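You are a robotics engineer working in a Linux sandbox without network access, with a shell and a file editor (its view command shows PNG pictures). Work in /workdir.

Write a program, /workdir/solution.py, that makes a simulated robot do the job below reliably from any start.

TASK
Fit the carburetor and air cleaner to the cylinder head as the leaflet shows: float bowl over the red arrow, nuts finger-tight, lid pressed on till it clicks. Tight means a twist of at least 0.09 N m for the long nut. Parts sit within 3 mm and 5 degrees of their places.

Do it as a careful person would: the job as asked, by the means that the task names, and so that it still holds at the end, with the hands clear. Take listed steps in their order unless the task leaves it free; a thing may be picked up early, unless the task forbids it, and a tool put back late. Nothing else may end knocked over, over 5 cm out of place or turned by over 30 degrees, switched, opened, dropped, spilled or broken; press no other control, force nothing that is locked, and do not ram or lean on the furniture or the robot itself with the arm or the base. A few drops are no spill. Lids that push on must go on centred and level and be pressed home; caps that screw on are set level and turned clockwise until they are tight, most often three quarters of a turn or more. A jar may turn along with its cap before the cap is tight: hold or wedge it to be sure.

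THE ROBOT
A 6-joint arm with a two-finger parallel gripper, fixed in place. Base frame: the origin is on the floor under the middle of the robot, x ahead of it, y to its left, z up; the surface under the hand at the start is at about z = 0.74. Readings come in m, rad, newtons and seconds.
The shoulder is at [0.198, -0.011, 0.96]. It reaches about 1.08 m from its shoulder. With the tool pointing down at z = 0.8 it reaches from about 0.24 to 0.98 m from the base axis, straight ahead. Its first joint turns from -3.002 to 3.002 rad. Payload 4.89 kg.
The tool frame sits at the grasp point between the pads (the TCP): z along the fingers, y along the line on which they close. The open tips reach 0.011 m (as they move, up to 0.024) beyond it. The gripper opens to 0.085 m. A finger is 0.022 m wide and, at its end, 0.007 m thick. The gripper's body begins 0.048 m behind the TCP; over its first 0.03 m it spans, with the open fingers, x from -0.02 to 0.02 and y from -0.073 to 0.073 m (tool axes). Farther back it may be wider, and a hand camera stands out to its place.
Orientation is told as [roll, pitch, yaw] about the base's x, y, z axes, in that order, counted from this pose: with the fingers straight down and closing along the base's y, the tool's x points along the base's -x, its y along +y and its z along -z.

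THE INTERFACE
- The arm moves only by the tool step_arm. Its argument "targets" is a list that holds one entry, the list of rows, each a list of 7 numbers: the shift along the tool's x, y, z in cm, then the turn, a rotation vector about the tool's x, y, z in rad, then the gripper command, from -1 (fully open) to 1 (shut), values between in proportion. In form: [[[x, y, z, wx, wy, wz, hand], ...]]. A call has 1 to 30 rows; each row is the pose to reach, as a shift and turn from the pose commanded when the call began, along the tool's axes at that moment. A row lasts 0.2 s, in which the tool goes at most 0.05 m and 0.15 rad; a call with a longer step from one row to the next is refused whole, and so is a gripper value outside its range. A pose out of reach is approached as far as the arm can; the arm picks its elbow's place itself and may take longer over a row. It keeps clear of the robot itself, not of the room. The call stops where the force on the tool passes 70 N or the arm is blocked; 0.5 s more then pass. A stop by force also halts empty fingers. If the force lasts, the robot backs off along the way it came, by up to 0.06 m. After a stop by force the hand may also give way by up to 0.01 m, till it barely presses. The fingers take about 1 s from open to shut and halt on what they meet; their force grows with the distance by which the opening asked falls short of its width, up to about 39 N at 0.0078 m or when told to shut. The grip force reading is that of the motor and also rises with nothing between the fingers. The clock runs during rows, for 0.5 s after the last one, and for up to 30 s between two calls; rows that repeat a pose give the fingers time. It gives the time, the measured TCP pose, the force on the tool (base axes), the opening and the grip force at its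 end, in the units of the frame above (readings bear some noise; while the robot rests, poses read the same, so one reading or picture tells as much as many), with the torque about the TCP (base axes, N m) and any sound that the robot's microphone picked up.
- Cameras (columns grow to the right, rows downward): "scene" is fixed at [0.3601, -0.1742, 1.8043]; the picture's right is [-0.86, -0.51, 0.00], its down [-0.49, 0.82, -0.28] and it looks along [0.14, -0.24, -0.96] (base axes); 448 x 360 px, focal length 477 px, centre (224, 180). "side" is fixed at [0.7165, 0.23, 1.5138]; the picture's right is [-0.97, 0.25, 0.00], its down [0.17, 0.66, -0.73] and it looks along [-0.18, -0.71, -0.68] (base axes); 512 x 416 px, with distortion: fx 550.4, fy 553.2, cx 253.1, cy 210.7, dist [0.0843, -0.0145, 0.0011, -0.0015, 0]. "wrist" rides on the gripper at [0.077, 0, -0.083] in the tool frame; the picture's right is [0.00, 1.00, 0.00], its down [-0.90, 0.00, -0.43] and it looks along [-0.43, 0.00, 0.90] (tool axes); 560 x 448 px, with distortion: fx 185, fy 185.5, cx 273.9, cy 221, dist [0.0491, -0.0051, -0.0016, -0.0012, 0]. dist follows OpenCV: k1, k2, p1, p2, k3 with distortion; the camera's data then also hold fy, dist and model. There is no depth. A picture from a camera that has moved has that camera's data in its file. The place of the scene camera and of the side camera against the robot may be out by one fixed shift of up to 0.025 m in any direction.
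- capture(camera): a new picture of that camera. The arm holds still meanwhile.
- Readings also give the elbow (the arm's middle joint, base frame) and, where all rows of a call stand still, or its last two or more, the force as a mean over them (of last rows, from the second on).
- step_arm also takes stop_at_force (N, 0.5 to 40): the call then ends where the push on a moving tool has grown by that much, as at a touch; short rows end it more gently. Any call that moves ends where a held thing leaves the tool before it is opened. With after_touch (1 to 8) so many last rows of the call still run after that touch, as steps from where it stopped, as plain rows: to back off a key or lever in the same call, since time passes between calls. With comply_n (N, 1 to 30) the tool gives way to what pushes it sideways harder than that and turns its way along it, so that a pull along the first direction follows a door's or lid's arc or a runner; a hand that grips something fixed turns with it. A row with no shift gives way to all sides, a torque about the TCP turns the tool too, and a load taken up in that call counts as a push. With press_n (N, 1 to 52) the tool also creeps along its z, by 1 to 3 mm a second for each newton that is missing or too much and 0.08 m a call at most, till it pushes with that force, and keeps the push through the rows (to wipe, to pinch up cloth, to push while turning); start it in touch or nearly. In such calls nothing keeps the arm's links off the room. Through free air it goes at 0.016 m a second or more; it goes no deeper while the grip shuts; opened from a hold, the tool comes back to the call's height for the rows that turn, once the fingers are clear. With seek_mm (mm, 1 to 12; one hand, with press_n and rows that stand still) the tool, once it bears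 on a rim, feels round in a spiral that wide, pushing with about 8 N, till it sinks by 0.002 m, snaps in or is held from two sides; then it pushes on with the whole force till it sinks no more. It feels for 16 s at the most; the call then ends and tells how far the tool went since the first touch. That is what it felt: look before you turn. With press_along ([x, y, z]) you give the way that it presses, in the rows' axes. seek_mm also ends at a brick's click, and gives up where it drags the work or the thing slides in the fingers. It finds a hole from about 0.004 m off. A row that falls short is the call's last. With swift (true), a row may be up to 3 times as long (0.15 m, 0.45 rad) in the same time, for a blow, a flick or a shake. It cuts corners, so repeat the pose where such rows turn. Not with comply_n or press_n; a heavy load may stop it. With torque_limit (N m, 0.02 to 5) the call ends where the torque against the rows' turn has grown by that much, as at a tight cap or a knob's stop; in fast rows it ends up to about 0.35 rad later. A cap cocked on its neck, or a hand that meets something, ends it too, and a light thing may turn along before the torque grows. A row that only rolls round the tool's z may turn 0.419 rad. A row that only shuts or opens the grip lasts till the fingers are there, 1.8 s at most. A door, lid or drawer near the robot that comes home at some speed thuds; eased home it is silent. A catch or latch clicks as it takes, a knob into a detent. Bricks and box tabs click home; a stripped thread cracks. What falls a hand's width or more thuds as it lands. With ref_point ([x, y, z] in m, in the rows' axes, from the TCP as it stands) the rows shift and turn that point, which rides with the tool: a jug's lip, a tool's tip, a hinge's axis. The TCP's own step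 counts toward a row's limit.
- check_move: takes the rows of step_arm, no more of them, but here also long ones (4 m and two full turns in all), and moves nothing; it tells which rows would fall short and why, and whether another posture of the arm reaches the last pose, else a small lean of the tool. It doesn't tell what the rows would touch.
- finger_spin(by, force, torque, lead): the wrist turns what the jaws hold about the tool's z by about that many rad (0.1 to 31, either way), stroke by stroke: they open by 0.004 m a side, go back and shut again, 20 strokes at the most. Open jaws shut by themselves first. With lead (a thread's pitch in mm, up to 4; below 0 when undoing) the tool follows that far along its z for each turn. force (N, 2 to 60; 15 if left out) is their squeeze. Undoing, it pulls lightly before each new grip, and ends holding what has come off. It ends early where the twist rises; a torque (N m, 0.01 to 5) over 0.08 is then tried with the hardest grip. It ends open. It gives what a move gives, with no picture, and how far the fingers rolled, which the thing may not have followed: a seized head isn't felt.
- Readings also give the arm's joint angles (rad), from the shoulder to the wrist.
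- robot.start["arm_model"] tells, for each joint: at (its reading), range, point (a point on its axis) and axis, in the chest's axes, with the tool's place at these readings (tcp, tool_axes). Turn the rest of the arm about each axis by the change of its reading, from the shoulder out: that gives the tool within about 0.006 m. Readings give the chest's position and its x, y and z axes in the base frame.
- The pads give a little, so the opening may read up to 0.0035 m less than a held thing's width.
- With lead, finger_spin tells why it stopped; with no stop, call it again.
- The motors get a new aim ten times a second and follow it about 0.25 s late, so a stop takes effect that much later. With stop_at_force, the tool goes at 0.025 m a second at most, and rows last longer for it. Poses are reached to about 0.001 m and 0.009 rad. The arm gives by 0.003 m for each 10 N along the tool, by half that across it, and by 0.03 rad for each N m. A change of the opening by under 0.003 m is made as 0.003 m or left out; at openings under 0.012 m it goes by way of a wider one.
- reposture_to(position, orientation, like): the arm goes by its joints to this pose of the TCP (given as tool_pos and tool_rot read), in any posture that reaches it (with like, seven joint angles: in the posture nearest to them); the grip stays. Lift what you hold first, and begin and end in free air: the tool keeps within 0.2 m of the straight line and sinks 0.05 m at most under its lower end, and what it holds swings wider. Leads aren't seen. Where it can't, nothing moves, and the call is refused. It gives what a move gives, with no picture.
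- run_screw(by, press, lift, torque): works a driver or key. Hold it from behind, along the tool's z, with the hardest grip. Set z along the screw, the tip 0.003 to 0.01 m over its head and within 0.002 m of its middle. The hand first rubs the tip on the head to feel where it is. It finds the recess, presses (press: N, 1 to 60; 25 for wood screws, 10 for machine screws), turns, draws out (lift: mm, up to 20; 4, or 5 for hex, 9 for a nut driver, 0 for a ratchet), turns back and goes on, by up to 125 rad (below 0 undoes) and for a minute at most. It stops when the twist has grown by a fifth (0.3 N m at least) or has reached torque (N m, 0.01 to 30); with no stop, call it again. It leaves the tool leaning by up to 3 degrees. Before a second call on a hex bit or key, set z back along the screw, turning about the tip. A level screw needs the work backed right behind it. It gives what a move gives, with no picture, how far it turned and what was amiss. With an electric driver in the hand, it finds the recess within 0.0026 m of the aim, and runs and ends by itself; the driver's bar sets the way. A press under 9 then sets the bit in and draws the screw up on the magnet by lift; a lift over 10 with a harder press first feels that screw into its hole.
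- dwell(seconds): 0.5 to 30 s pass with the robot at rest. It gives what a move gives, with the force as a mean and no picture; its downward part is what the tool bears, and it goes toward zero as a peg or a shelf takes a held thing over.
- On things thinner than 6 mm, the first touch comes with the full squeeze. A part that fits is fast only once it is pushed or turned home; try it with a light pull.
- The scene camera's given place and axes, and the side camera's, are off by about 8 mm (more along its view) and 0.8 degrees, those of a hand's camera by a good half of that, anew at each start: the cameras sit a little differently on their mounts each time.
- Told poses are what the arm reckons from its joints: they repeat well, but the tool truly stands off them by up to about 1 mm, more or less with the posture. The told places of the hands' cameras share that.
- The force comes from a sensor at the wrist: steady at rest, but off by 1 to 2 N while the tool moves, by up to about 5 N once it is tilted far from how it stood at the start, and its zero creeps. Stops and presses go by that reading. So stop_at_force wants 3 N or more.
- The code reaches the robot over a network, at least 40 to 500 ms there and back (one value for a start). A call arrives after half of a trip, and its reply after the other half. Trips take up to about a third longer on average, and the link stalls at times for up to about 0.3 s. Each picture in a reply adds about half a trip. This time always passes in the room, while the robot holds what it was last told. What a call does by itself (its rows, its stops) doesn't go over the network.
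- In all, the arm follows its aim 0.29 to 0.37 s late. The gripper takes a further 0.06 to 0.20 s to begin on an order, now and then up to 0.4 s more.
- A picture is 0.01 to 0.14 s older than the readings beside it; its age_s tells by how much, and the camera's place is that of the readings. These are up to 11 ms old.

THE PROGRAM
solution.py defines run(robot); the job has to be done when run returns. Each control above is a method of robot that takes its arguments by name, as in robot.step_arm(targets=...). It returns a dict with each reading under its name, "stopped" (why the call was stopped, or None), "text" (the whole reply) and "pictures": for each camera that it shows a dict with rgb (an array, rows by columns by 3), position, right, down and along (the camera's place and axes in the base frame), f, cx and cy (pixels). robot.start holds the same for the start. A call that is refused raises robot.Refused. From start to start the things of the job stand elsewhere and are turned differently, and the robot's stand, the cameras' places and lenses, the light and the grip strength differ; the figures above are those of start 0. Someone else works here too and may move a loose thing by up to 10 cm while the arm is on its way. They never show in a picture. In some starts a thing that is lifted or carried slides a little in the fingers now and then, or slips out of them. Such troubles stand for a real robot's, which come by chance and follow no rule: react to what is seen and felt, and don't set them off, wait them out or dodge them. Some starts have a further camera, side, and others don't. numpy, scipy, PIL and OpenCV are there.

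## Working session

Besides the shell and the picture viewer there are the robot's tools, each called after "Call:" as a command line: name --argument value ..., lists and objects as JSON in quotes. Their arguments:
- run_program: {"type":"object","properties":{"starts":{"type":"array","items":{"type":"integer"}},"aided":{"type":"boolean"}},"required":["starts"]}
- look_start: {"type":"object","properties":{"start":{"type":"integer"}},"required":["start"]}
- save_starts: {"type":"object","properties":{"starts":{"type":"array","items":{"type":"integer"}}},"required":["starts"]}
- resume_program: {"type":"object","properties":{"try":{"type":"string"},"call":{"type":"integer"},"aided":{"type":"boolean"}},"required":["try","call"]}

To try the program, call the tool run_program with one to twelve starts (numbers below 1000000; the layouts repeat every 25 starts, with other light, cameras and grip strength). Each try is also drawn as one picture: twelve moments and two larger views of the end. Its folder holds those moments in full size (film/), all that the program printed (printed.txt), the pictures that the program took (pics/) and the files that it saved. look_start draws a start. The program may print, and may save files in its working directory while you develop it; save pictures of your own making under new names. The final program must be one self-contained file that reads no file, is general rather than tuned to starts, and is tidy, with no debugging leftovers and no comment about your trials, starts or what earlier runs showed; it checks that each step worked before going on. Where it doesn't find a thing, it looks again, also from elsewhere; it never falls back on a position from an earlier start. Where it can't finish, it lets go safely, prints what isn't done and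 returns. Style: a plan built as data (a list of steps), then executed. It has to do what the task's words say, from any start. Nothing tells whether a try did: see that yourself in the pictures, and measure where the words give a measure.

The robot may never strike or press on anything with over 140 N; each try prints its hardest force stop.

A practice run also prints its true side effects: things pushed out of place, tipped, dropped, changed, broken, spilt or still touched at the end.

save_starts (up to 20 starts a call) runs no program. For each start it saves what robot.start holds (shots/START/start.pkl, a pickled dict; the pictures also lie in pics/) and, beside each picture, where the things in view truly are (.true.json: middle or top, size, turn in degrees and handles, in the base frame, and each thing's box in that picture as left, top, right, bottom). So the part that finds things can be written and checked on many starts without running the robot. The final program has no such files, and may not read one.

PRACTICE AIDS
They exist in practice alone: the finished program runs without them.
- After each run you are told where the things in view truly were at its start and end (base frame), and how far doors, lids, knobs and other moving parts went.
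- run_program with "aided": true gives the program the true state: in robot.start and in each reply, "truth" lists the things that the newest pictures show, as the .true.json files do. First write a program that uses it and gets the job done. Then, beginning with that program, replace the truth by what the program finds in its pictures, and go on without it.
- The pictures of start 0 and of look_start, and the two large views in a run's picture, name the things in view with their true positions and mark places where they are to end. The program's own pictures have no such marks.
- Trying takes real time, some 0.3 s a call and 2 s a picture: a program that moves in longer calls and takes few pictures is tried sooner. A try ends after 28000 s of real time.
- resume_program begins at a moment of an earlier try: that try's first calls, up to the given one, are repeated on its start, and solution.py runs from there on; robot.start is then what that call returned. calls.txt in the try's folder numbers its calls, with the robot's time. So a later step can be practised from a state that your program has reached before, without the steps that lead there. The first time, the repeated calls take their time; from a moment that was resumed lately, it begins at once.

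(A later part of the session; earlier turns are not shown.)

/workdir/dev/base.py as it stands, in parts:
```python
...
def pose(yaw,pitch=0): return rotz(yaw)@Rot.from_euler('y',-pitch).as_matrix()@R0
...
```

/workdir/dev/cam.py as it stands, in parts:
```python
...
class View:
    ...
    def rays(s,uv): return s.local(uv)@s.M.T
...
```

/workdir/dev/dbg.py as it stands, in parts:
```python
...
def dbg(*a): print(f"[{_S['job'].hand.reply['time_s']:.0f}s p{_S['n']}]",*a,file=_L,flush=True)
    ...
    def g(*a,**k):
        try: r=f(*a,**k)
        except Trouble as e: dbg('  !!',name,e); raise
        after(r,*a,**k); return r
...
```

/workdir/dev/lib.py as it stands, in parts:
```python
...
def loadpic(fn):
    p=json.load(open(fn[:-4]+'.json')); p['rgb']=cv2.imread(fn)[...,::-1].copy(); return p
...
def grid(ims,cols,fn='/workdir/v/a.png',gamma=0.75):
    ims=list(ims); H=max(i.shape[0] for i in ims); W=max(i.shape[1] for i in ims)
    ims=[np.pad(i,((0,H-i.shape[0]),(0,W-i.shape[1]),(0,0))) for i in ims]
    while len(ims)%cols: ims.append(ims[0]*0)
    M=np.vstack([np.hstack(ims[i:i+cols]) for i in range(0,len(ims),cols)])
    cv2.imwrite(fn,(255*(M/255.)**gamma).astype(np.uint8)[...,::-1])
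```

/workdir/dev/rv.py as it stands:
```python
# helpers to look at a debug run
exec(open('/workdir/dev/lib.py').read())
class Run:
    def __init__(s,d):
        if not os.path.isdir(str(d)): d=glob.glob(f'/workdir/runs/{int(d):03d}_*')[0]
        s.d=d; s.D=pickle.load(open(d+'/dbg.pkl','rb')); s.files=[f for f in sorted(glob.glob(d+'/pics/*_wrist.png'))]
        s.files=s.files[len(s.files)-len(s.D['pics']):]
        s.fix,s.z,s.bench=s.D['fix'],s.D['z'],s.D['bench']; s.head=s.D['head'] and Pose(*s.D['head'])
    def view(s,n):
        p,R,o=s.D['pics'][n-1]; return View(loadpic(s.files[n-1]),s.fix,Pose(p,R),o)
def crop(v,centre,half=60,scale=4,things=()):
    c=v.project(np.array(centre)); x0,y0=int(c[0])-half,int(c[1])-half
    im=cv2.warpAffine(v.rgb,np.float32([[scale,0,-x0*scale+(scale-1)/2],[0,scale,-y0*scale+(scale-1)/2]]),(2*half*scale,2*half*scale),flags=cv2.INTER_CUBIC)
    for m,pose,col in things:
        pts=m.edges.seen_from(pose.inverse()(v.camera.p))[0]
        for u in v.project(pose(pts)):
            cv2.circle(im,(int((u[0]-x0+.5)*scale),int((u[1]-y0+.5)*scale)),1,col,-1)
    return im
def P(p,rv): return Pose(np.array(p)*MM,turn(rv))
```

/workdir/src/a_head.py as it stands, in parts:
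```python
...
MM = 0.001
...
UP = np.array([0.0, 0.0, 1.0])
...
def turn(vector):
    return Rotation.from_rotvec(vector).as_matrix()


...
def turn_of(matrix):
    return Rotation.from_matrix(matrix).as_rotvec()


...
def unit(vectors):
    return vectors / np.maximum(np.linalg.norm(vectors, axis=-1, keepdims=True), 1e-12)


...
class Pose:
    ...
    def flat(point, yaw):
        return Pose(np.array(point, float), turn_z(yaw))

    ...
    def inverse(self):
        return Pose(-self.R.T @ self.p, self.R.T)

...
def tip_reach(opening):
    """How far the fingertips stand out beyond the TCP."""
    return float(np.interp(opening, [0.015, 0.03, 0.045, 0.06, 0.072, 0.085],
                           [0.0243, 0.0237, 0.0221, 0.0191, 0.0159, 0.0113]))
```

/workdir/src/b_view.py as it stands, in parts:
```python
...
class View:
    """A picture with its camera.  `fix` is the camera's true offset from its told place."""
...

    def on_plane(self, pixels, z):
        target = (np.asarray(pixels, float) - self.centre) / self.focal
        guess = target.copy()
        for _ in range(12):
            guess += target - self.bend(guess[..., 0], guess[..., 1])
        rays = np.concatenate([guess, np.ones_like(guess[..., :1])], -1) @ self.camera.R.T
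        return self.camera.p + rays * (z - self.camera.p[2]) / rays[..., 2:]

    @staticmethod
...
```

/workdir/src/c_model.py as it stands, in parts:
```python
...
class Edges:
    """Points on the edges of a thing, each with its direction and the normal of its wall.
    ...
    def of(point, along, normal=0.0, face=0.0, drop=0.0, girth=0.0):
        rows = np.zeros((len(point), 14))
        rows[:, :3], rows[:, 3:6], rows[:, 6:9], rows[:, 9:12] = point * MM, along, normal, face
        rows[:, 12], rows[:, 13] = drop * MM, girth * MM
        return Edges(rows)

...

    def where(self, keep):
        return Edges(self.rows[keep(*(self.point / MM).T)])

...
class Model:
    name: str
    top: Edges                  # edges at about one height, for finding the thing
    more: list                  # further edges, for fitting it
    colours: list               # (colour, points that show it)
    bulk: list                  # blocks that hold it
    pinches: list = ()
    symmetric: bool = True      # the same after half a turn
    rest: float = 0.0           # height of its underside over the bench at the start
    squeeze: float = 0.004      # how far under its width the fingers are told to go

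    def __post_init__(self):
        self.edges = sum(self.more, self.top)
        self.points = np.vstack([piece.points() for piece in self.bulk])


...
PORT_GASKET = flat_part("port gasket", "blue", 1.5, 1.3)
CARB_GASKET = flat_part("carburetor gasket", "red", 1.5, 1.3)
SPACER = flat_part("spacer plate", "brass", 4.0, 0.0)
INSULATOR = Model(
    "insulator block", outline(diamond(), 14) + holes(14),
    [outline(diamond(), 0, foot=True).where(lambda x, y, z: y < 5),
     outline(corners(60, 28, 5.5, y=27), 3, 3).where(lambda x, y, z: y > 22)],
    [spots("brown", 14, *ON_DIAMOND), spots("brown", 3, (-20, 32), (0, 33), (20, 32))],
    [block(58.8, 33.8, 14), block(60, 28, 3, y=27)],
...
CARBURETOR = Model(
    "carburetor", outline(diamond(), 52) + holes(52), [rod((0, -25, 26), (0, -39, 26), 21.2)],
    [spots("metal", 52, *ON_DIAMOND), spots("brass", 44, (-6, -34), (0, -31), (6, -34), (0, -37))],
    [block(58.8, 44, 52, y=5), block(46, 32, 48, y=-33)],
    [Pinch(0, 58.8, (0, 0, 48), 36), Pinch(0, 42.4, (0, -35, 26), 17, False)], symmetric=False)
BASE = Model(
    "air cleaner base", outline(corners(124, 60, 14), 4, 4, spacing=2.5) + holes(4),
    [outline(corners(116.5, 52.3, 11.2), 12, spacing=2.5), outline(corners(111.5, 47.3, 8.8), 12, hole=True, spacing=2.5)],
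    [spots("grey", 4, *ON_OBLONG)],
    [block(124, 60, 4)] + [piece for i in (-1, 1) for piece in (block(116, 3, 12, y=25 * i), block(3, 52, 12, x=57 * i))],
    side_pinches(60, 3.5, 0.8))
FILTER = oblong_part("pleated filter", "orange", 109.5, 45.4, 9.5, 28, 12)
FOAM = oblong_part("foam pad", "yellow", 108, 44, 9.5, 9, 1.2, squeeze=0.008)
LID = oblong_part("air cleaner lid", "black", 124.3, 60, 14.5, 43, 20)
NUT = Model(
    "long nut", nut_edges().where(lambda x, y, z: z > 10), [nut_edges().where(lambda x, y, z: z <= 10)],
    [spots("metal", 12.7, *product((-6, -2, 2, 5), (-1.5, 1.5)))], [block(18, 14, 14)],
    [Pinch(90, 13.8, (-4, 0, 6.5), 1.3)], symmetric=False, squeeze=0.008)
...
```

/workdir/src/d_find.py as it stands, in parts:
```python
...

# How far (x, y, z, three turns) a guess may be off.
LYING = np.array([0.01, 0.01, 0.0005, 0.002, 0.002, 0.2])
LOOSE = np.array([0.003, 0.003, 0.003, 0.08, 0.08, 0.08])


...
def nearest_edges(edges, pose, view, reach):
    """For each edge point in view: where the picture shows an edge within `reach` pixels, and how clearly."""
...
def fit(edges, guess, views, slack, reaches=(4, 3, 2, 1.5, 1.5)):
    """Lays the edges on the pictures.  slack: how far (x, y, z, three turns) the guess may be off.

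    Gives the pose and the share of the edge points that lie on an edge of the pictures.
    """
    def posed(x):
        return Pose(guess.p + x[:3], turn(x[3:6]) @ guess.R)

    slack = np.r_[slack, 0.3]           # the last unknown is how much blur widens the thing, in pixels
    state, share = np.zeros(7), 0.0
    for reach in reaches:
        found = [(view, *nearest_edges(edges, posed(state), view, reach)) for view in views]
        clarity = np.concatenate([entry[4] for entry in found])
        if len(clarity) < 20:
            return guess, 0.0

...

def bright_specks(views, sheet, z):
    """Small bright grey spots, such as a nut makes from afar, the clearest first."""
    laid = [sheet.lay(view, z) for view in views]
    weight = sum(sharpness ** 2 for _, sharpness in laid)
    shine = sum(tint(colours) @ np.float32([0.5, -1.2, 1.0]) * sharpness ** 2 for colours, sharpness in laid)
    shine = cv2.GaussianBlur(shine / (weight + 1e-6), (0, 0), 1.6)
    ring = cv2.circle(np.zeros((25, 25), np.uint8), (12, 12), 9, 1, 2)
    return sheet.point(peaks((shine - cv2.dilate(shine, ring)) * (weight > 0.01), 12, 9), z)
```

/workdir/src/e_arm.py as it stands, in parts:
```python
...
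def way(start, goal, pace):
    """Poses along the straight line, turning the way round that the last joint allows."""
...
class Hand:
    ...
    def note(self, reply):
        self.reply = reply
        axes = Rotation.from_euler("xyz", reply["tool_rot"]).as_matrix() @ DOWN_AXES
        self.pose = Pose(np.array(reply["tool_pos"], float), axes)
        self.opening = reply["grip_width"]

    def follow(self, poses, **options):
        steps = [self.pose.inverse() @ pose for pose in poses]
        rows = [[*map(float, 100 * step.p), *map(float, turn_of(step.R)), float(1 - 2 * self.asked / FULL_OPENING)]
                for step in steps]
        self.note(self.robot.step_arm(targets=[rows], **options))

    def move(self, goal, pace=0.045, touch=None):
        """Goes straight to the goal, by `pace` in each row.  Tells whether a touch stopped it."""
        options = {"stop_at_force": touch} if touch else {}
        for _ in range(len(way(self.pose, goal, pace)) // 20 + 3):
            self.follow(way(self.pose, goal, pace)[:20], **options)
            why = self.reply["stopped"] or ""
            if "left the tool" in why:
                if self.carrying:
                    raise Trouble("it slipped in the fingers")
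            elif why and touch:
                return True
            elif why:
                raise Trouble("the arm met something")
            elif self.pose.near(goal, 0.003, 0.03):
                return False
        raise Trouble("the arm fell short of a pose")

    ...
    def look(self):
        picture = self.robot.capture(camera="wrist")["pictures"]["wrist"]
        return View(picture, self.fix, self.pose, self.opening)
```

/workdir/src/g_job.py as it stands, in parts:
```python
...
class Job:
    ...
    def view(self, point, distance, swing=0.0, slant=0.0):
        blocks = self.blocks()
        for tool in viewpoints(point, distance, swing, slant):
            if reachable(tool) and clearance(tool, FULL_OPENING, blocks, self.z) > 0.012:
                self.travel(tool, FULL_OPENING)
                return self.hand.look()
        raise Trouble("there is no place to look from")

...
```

View /workdir/v/a.png

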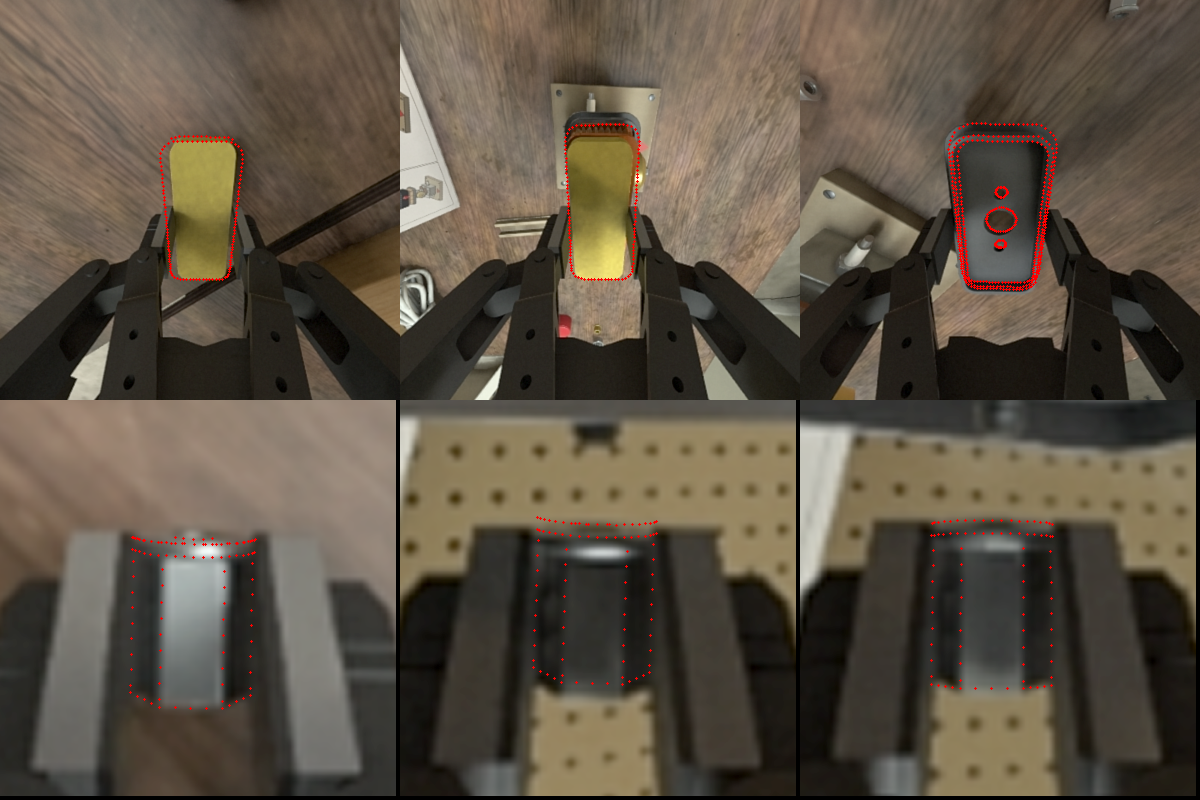

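```bash
cd /workdir && python3 -c "
import json
for t in json.load(open('shots/16/pics/000_scene.true.json'))['things'][:4]: print(t)"; cat dev/t11.py; cat dev/t6.py | head -30
```

```text
{'name': 'port gasket', 'centre': [0.604, 0.558, 0.755], 'size': [0.061, 0.035, 0.002], 'yaw': -82.0, 'tilt': 0, 'foot_top_z': [0.754, 0.755], 'box': [311, 153, 332, 170]}
{'name': 'insulator block', 'centre': [0.468, 0.536, 0.747], 'size': [0.06, 0.057, 0.014], 'yaw': -24.0, 'tilt': 0, 'foot_top_z': [0.74, 0.754], 'box': [276, 107, 299, 131]}
{'name': 'carburetor gasket', 'centre': [0.669, 0.567, 0.755], 'size': [0.061, 0.035, 0.002], 'yaw': -82.0, 'tilt': 0, 'foot_top_z': [0.754, 0.755], 'box': [327, 174, 348, 191]}
{'name': 'carburetor', 'centre': [0.499, 0.695, 0.766], 'size': [0.064, 0.075, 0.052], 'yaw': 37.0, 'tilt': 0, 'foot_top_z': [0.74, 0.792], 'box': [337, 84, 366, 113]}
exec(open('/workdir/dev/t6.py').read().split("if __name__")[0])
for s in range(25):
    P={m:truepose(s,m) for m in MODELS[2:]}
    for m,p in P.items():
        d=p.p-SHOULDER; r=np.hypot(*d[:2])
        blocks=[b.at(q) for n,q in P.items() if n is not m for b in n.bulk]
        ok=[g for g in grasps(m,0.7405-p.p[2]) if reachable(p@g.tool) and reachable((p@g.tool).shifted(UP*0.04)) and clearance(p@g.tool,g.opening,blocks,0.74)>0.003]
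        if not ok or ok[0].cost>0.01:
            f=[g for g in ok if g.fits]
            print(s,f'{m.name:18s} r={r:.3f} {np.degrees(wrap(p.yaw-bearing(d))):.0f}','fit:',f and round(f[0].cost,2),'any:',ok and (round(ok[0].cost,2),ok[0].width), 'best stretch %.3f'%min(np.linalg.norm(posture(p@g.tool)[3]-SHOULDER) for g in grasps(m,0.7405-p.p[2])))
exec(open('/workdir/dev/lib.py').read())
cal=pickle.load(open('dev/cal.pkl','rb'))
MODELS=[HEAD,LEAFLET,PORT_GASKET,CARB_GASKET,SPACER,INSULATOR,CARBURETOR,BASE,FILTER,FOAM,LID]
OFFS={'insulator block':(0,12),'carburetor':(2.5,-11.2)}
def truepose(s,m):
    for t in truth(s):
        if t['name']==m.name:
            yaw=np.radians(t['yaw']); o=OFFS.get(m.name,(0,0))
            return Pose.flat(at_height(t['centre'],0.74+m.rest)-turn_z(yaw)@[o[0]*MM,o[1]*MM,0],yaw)
def data(s,idx=range(17)):
    P=loadrun(f'runs/008_start{s}')[1:]; f,z,c0=cal[s]; V=[mkview(P[i],f) for i in idx]
    return V,z,c0,bench_colour(V[:5],c0,z)
if __name__=='__main__':
    C={}
    for s in range(100,112):
        V,z,c0,b=data(s); print(s,b.round(2))
        for m in MODELS[2:]:
            p=truepose(s,m)
            for k,(n,pts) in enumerate(m.colours):
                for v in V:
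                    c=colours_at(p(pts),[v],b)
                    if len(c)>2 and np.linalg.norm((v.camera.p-p.p)[:2])<0.3: C.setdefault((m.name,n,k),[]).append(np.median(c,0))
    for k,v in C.items(): print(k,len(v),np.percentile(v,[2,50,98],axis=0).T.round(2).tolist())
```

```bash
cd /workdir && python3 - <<'EOF'
p='src/d_find.py'; s=open(p).read()
s=s.replace('''# How far (x, y, z, three turns) a guess may be off.
LYING = np.array([0.01, 0.01, 0.0005, 0.002, 0.002, 0.2])
LOOSE = np.array([0.003, 0.003, 0.003, 0.08, 0.08, 0.08])
''','''# How far a guess may be off, along and about its own x, y and z.
LYING = np.array([0.01, 0.01, 0.0005, 0.002, 0.002, 0.2])
STACKED = np.array([0.002, 0.002, 0.001, 0.03, 0.03, 0.05])
SLIDING = np.array([0.001, 0.0001, 0.001, 0.001, 0.05, 0.001])
''')
s=s.replace('''    """Lays the edges on the pictures.  slack: how far (x, y, z, three turns) the guess may be off.

    Gives the pose and the share of the edge points that lie on an edge of the pictures.
    """
    def posed(x):
        return Pose(guess.p + x[:3], turn(x[3:6]) @ guess.R)
''','''    """Lays the edges on the pictures.  Gives the pose, and the share of the edges that the pictures show there."""
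    def posed(x):
        return guess @ Pose(x[:3], turn(x[3:6]))
''')
s=s.replace('''def bright_specks(''','''def traced(edges, pose, view, frame):
    """The model's edges just where this picture shows them, as points in `frame`."""
    points, pixels, across, clarity = nearest_edges(edges, pose, view, 5 if edges is FOAM.edges else 2)
    depth = view.camera.inverse()(pose(points))[:, 2:]
    here, beside = (frame.inverse()(view.camera(view.rays(pixels + k * across[:, ::-1] * [1, -1]) * depth))[clarity > 0.3]
                    for k in (0, 1))
    outward = frame.inverse()(view.camera(view.rays(pixels + across) * depth))[clarity > 0.3] - here
    return Edges.of(here / MM, unit(beside - here), unit(outward))


def bright_specks(''')
open(p,'w').write(s)
p='src/b_view.py'; s=open(p).read()
s=s.replace('''    def on_plane(self, pixels, z):
        target''','''    def rays(self, pixels):
        target''').replace('''        rays = np.concatenate([guess, np.ones_like(guess[..., :1])], -1) @ self.camera.R.T
        return self.camera.p + rays * (z - self.camera.p[2]) / rays[..., 2:]
''','''        return np.concatenate([guess, np.ones_like(guess[..., :1])], -1)
''')
open(p,'w').write(s)
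EOF
grep -n on_plane src/*.py dev/*.py | head -5; grep -n "grip 0\." runs/018_start16/dbg.txt | head -0
```

```text
dev/t5.py:5:    sc=View(loadrun(f'runs/008_start{s}','scene')[-1]); c0=sc.on_plane(sc.centre,0.74)
```

```bash
cd /workdir && python3 - <<'EOF'
p='src/d_find.py'; s=open(p).read()
a=s.index("def traced("); b=s.index("def bright_specks(")
s=s[:a]+'''def traced(edges, pose, view, frame):
    """The edges just where this picture shows them, told in `frame`."""
    points, pixels, across, clarity = nearest_edges(edges, pose, view, 2)
    depth = view.camera.inverse()(pose(points))[:, 2:]
    here, along, outward = ((frame.inverse() @ view.camera)(view.rays(pixels + step) * depth)[clarity > 0.3]
                            for step in (0, across[:, ::-1] * [1, -1], across))
    return Edges.of(here / MM, unit(along - here), unit(outward - here))


def best_fit(edges, guess, offsets, views, slack):
    """The best of the fits that begin at these offsets from the guess."""
    return max((fit(edges, guess @ offset, views, slack) for offset in offsets), key=lambda entry: entry[1])


'''+s[b:]
open(p,'w').write(s)
p='src/c_model.py'; s=open(p).read()
s=s.replace('''    def where(self, keep):''','''    def narrowed(self, share):
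        return Edges(self.rows * np.r_[1, share, np.ones(12)])

    def where(self, keep):''')
s=s.replace('''    squeeze: float = 0.004      # how far under its width the fingers are told to go
''','''    squeeze: float = 0.004      # how far under its width the fingers are told to go
    squash: float = 1.0         # the share of its width that it keeps between them
''').replace("squeeze=0.008)\nLID","squeeze=0.008, squash=0.83)\nLID")
open(p,'w').write(s)
EOF
cat > /tmp/a.py <<'EOF'
exec(open('/workdir/dev/rv.py').read())
import re
r=Run(18)
H={}
for l in open(r.d+'/dbg.txt'):
    m=re.match(r'\[\d+s p(\d+)\]\s+hold \[(.*)\] rv\[(.*)\]',l)
    if m: H[int(m[1])]=P(np.array(m[2].split(),float),np.array(m[3].split(),float))
OFF=[Pose(MM*np.array([x,0,z]),turn([0,a,0])) for x,z,a in product((0,-4,4),(0,4),(0,-.2,.2))]
for m,ref,later in ((PORT_GASKET,16,[17]),(INSULATOR,23,[24]),(CARB_GASKET,30,[31]),(CARBURETOR,37,[38]),(SPACER,44,[45]),(BASE,51,[52]),(NUT,58,range(59,67)),(NUT,72,[73,74,75]),(FILTER,81,[82]),(FOAM,88,[89]),(LID,95,range(96,101))):
    v=r.view(ref); pads=Pose.flat(UP*(tip_reach(v.opening)-.004),0)
    e=traced(m.edges.narrowed(m.squash),v.tool@H[ref],v,v.tool@pads)
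    for n in [ref,*later]:
        w=r.view(n); g=w.tool@pads
        s0=fit(e,g,[w],SLIDING/100)[1]
        p1,s1=fit(e,g,[w],SLIDING); p2,s2=best_fit(e,g,OFF,[w],SLIDING)
        f=lambda p:f"{np.round((g.inverse()@p).p[[0,2]]*1000,1)} {turn_of((g.inverse()@p).R)[1]:.3f}"
        if n!=ref: print(m.name,n,len(e.point),f'still {s0:.2f} local {s1:.2f} {f(p1)} wide {s2:.2f} {f(p2)}')
EOF
python3 /tmp/a.py
```

```text
port gasket 17 166 still 0.64 local 0.82 [0.2 0.4] 0.002 wide 0.82 [0.2 0.4] 0.002
insulator block 24 252 still 0.37 local 0.76 [-0.7 -0.2] 0.008 wide 0.76 [-0.7 -0.2] 0.008
carburetor gasket 31 163 still 0.72 local 0.73 [ 0.2 -0.3] 0.016 wide 0.73 [ 0.6 -0.8] 0.046
carburetor 38 160 still 0.17 local 0.81 [-0.5 -0.5] 0.015 wide 0.81 [-0.5 -0.5] 0.015
spacer plate 45 158 still 0.66 local 0.76 [0.1 0.3] -0.011 wide 0.76 [0.1 0.3] -0.011
air cleaner base 52 366 still 0.72 local 0.73 [-0.1 -0. ] 0.002 wide 0.73 [-0.1 -0. ] 0.002
long nut 59 84 still 0.69 local 0.69 [-0.3  0. ] 0.002 wide 0.74 [-4.   4.1] -0.197
long nut 60 84 still 0.71 local 0.68 [-0.1  0. ] 0.005 wide 0.74 [-3.7  4.2] -0.193
long nut 61 84 still 0.72 local 0.69 [0.1 0.1] 0.001 wide 0.73 [ 3.2 -0.6] 0.002
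long nut 62 84 still 0.76 local 0.78 [0.1 0.4] 0.008 wide 0.86 [-0.7  3.4] -0.202
long nut 63 84 still 0.80 local 0.78 [-0.1  0.1] 0.004 wide 0.82 [0.2 4. ] 0.178
long nut 64 84 still 0.79 local 0.77 [-0.2 -0. ] 0.003 wide 0.87 [0.2 4. ] 0.181
long nut 65 84 still 0.69 local 0.78 [0.3 0.2] 0.001 wide 0.87 [0.5 4.3] 0.183
long nut 66 84 still 0.77 local 0.71 [0.  0.1] 0.002 wide 0.84 [-0.7  3.5] -0.195
long nut 73 99 still 0.34 local 0.42 [-0.2 -0.2] 0.010 wide 0.49 [-0.3 -0.2] -0.230
long nut 74 99 still 0.39 local 0.40 [0.1 0.2] -0.014 wide 0.40 [0.1 0.2] -0.014
long nut 75 99 still 0.29 local 0.34 [0.  0.1] -0.019 wide 0.35 [-3.9  4.1] 0.010
pleated filter 82 95 still 0.37 local 0.36 [0.3 0.1] -0.001 wide 0.45 [-0.4  4. ] -0.018
foam pad 89 96 still 0.38 local 0.44 [-0.5 -0.2] 0.003 wide 0.44 [-0.4  3.7] -0.216
air cleaner lid 96 114 still 0.41 local 0.39 [-0.3  0.6] -0.005 wide 0.48 [ 3.4 -1.1] -0.008
air cleaner lid 97 114 still 0.20 local 0.42 [ 0.7 -1.3] 0.003 wide 0.44 [-4.8  0.1] -0.213
air cleaner lid 98 114 still 0.18 local 0.31 [ 0.8 -1.2] 0.007 wide 0.47 [ 4.5 -0.3] -0.176
air cleaner lid 99 114 still 0.19 local 0.22 [-0.1 -0.1] -0.012 wide 0.48 [-4.1  0.2] -0.206
air cleaner lid 100 114 still 0.17 local 0.38 [1.2 0.3] 0.004 wide 0.50 [-4.1 -0.4] -0.206
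```

```bash
cd /workdir && cat > /tmp/b.py <<'EOF'
exec(open('/tmp/a.py').read().split('for m,ref')[0])
ims=[]
for m,ref,n in ((FILTER,81,82),(FOAM,88,89),(LID,95,96)):
    v=r.view(ref); pads=Pose.flat(UP*(tip_reach(v.opening)-.004),0)
    e=traced(m.edges.narrowed(m.squash),v.tool@H[ref],v,v.tool@pads)
    class M: edges=e
    for k in (ref,n):
        w=r.view(k); ims.append(crop(w,w.tool(np.array([.03,0,.0 if m is not FOAM else .02])),130,2,[(M,w.tool@pads,(0,255,0))])[:,110:-110])
grid(ims[::2]+ims[1::2],3)
EOF
python3 /tmp/b.py
```

```text
(no output)
```

View /workdir/v/a.png

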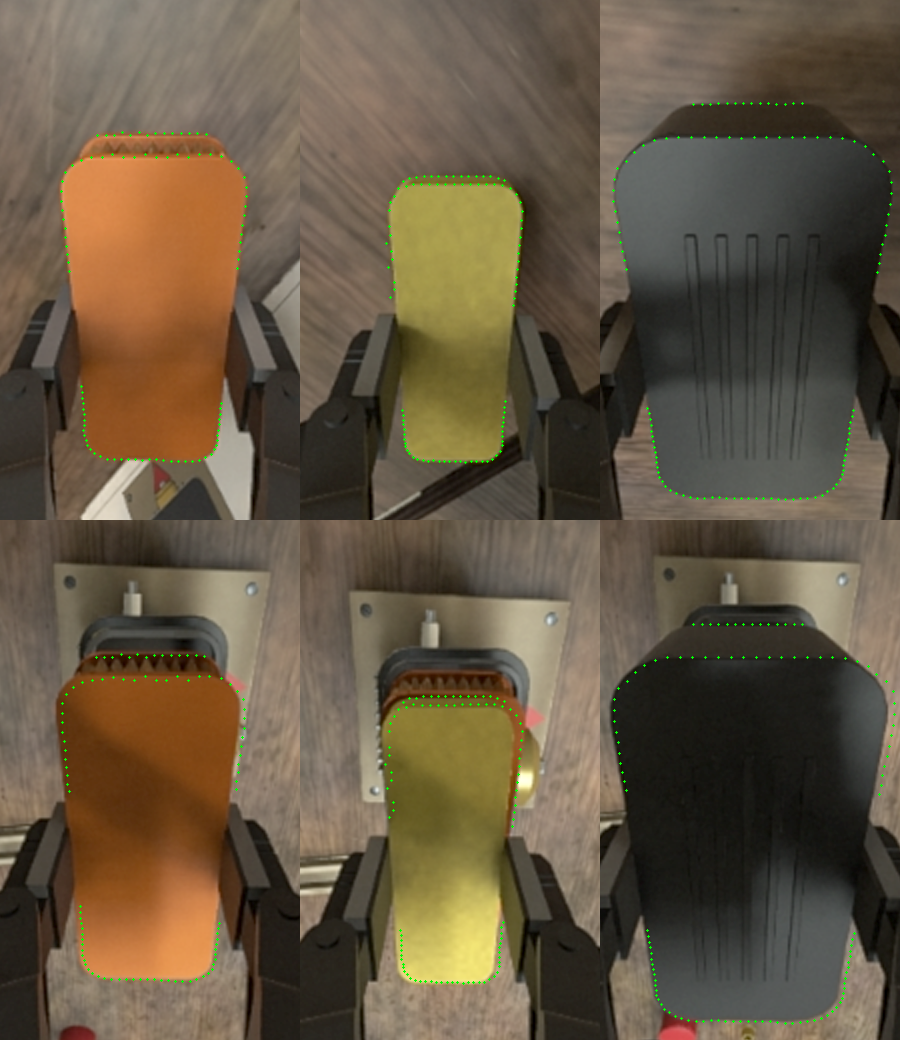

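```bash
cd /workdir && cat > /tmp/b.py <<'EOF'
exec(open('/workdir/dev/rv.py').read())
r=Run(18)
ims=[]
for a,b in ((81,82),(95,96)):
    A,B=[r.view(k).soft.mean(-1) for k in (a,b)]
    def g(x):
        x=np.log(x); m=np.hypot(cv2.Sobel(x,-1,1,0),cv2.Sobel(x,-1,0,1)); return np.clip(m*500,0,255)
    im=np.dstack([g(A),g(B),g(B)]).astype(np.uint8)[180:,60:500]
    ims.append(cv2.resize(im,None,fx=2,fy=2))
grid(ims,1,gamma=1)
EOF
python3 /tmp/b.py
```

```text
(no output)
```

View /workdir/v/a.png

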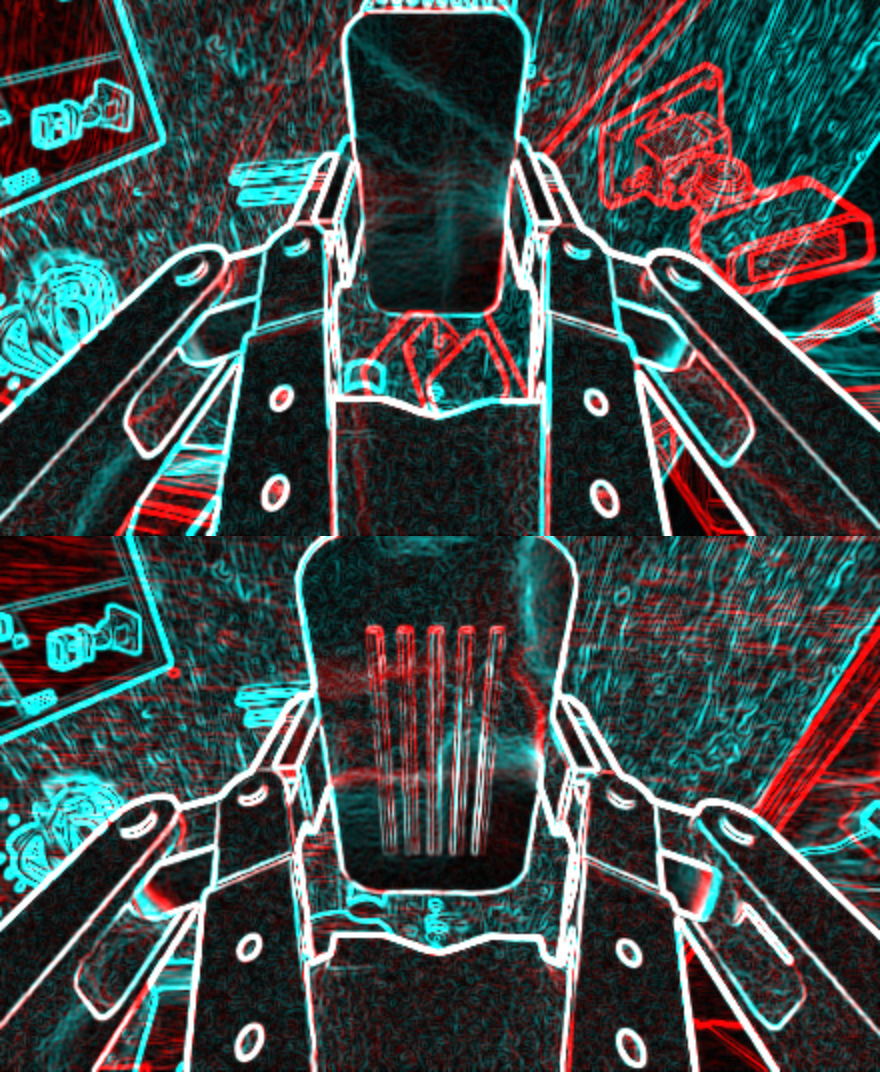

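```bash
cd /workdir && python3 - <<'EOF'
p='src/e_arm.py'; s=open(p).read()
s=s.replace('''            self.follow(way(self.pose, goal, pace)[:20], **options)
''','''            poses = way(self.pose, goal, pace)[:20]
            self.follow(poses + poses[-1:] * (3 if pace > 0.003 else 0), **options)
''')
s=s.replace('''        picture = self.robot.capture(camera="wrist")["pictures"]["wrist"]
        return View(picture, self.fix, self.pose, self.opening)''','''        self.note(self.robot.capture(camera="wrist"))
        return View(self.reply["pictures"]["wrist"], self.fix, self.pose, self.opening)''')
open(p,'w').write(s)
p='dev/rv.py'; s=open(p).read()
s=s.replace("p,R,o=s.D['pics'][n-1]; return View(loadpic(s.files[n-1]),s.fix,Pose(p,R),o)","""p,R,o=s.D['pics'][n-1][:3]; pic=loadpic(s.files[n-1])
        if s.d.split('/')[-1]<'019':
            p0,R0=s.D['pics'][28][:2]; t=View(pic).told@(Pose(p0,R0).inverse()@View(loadpic(s.files[28])).told).inverse(); p,R=t.p,t.R
        return View(pic,s.fix,Pose(p,R),o)""")
open(p,'w').write(s)
EOF
python3 /tmp/a.py
```

```text
port gasket 17 166 still 0.84 local 0.82 [-0.  0.] 0.003 wide 0.82 [-0.  0.] 0.003
insulator block 24 247 still 0.81 local 0.82 [-0.1  0.1] 0.005 wide 0.82 [-0.1  0.1] 0.005
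carburetor gasket 31 166 still 0.77 local 0.77 [0.1 0. ] 0.011 wide 0.77 [0.1 0. ] 0.011
carburetor 38 103 still 0.78 local 0.79 [ 0.1 -0.1] 0.005 wide 0.79 [ 0.1 -0.1] 0.005
spacer plate 45 157 still 0.77 local 0.76 [-0.1  0.1] -0.011 wide 0.76 [-0.1  0.1] -0.011
air cleaner base 52 327 still 0.68 local 0.68 [-0.1  0. ] 0.000 wide 0.68 [-0.1  0. ] 0.000
long nut 59 75 still 0.61 local 0.64 [0.1 0.3] -0.005 wide 0.84 [-4.   4.2] 0.006
long nut 60 75 still 0.68 local 0.71 [0.1 0.2] -0.008 wide 0.84 [-4.   4.1] 0.007
long nut 61 75 still 0.62 local 0.75 [0.3 0.3] -0.008 wide 0.84 [0.  0.1] 0.204
long nut 62 75 still 0.61 local 0.82 [-0.6 -0.2] 0.014 wide 0.90 [0.3 0.4] -0.199
long nut 63 75 still 0.60 local 0.72 [-0.6 -0.3] 0.007 wide 0.87 [0.3 0.4] -0.197
long nut 64 75 still 0.58 local 0.80 [-0.6 -0.3] 0.007 wide 0.87 [0.2 0.2] 0.202
long nut 65 75 still 0.57 local 0.84 [-0.6 -0.4] 0.005 wide 0.86 [0.3 0.4] -0.199
long nut 66 75 still 0.54 local 0.73 [-0.6 -0.3] 0.007 wide 0.86 [-4.3  3.8] -0.199
long nut 73 98 still 0.60 local 0.82 [-0.4 -0.2] 0.025 wide 0.82 [-3.9  4.1] -0.028
long nut 74 98 still 0.75 local 0.77 [0.1 0. ] -0.003 wide 0.77 [0.1 0. ] -0.003
long nut 75 98 still 0.73 local 0.75 [-0. -0.] -0.003 wide 0.75 [-0. -0.] -0.003
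pleated filter 82 69 still 0.81 local 0.79 [-0.2  0. ] -0.006 wide 0.79 [-0.2  0. ] -0.006
foam pad 89 79 still 0.88 local 0.89 [ 0. -0.] 0.002 wide 0.89 [ 0. -0.] 0.002
air cleaner lid 96 83 still 0.84 local 0.85 [-0.1  0.2] -0.004 wide 0.85 [-0.1  0.2] -0.004
air cleaner lid 97 83 still 0.54 local 0.85 [-0.6  0.1] -0.021 wide 0.85 [-0.6  0.1] -0.021
air cleaner lid 98 83 still 0.39 local 0.89 [-0.7  0.1] -0.038 wide 0.89 [-0.7  0.1] -0.038
air cleaner lid 99 83 still 0.10 local 0.83 [-0.9 -0.1] -0.057 wide 0.83 [-0.9 -0.1] -0.057
air cleaner lid 100 83 still 0.09 local 0.76 [-0.8 -0.4] -0.059 wide 0.76 [-0.8 -0.4] -0.059
```

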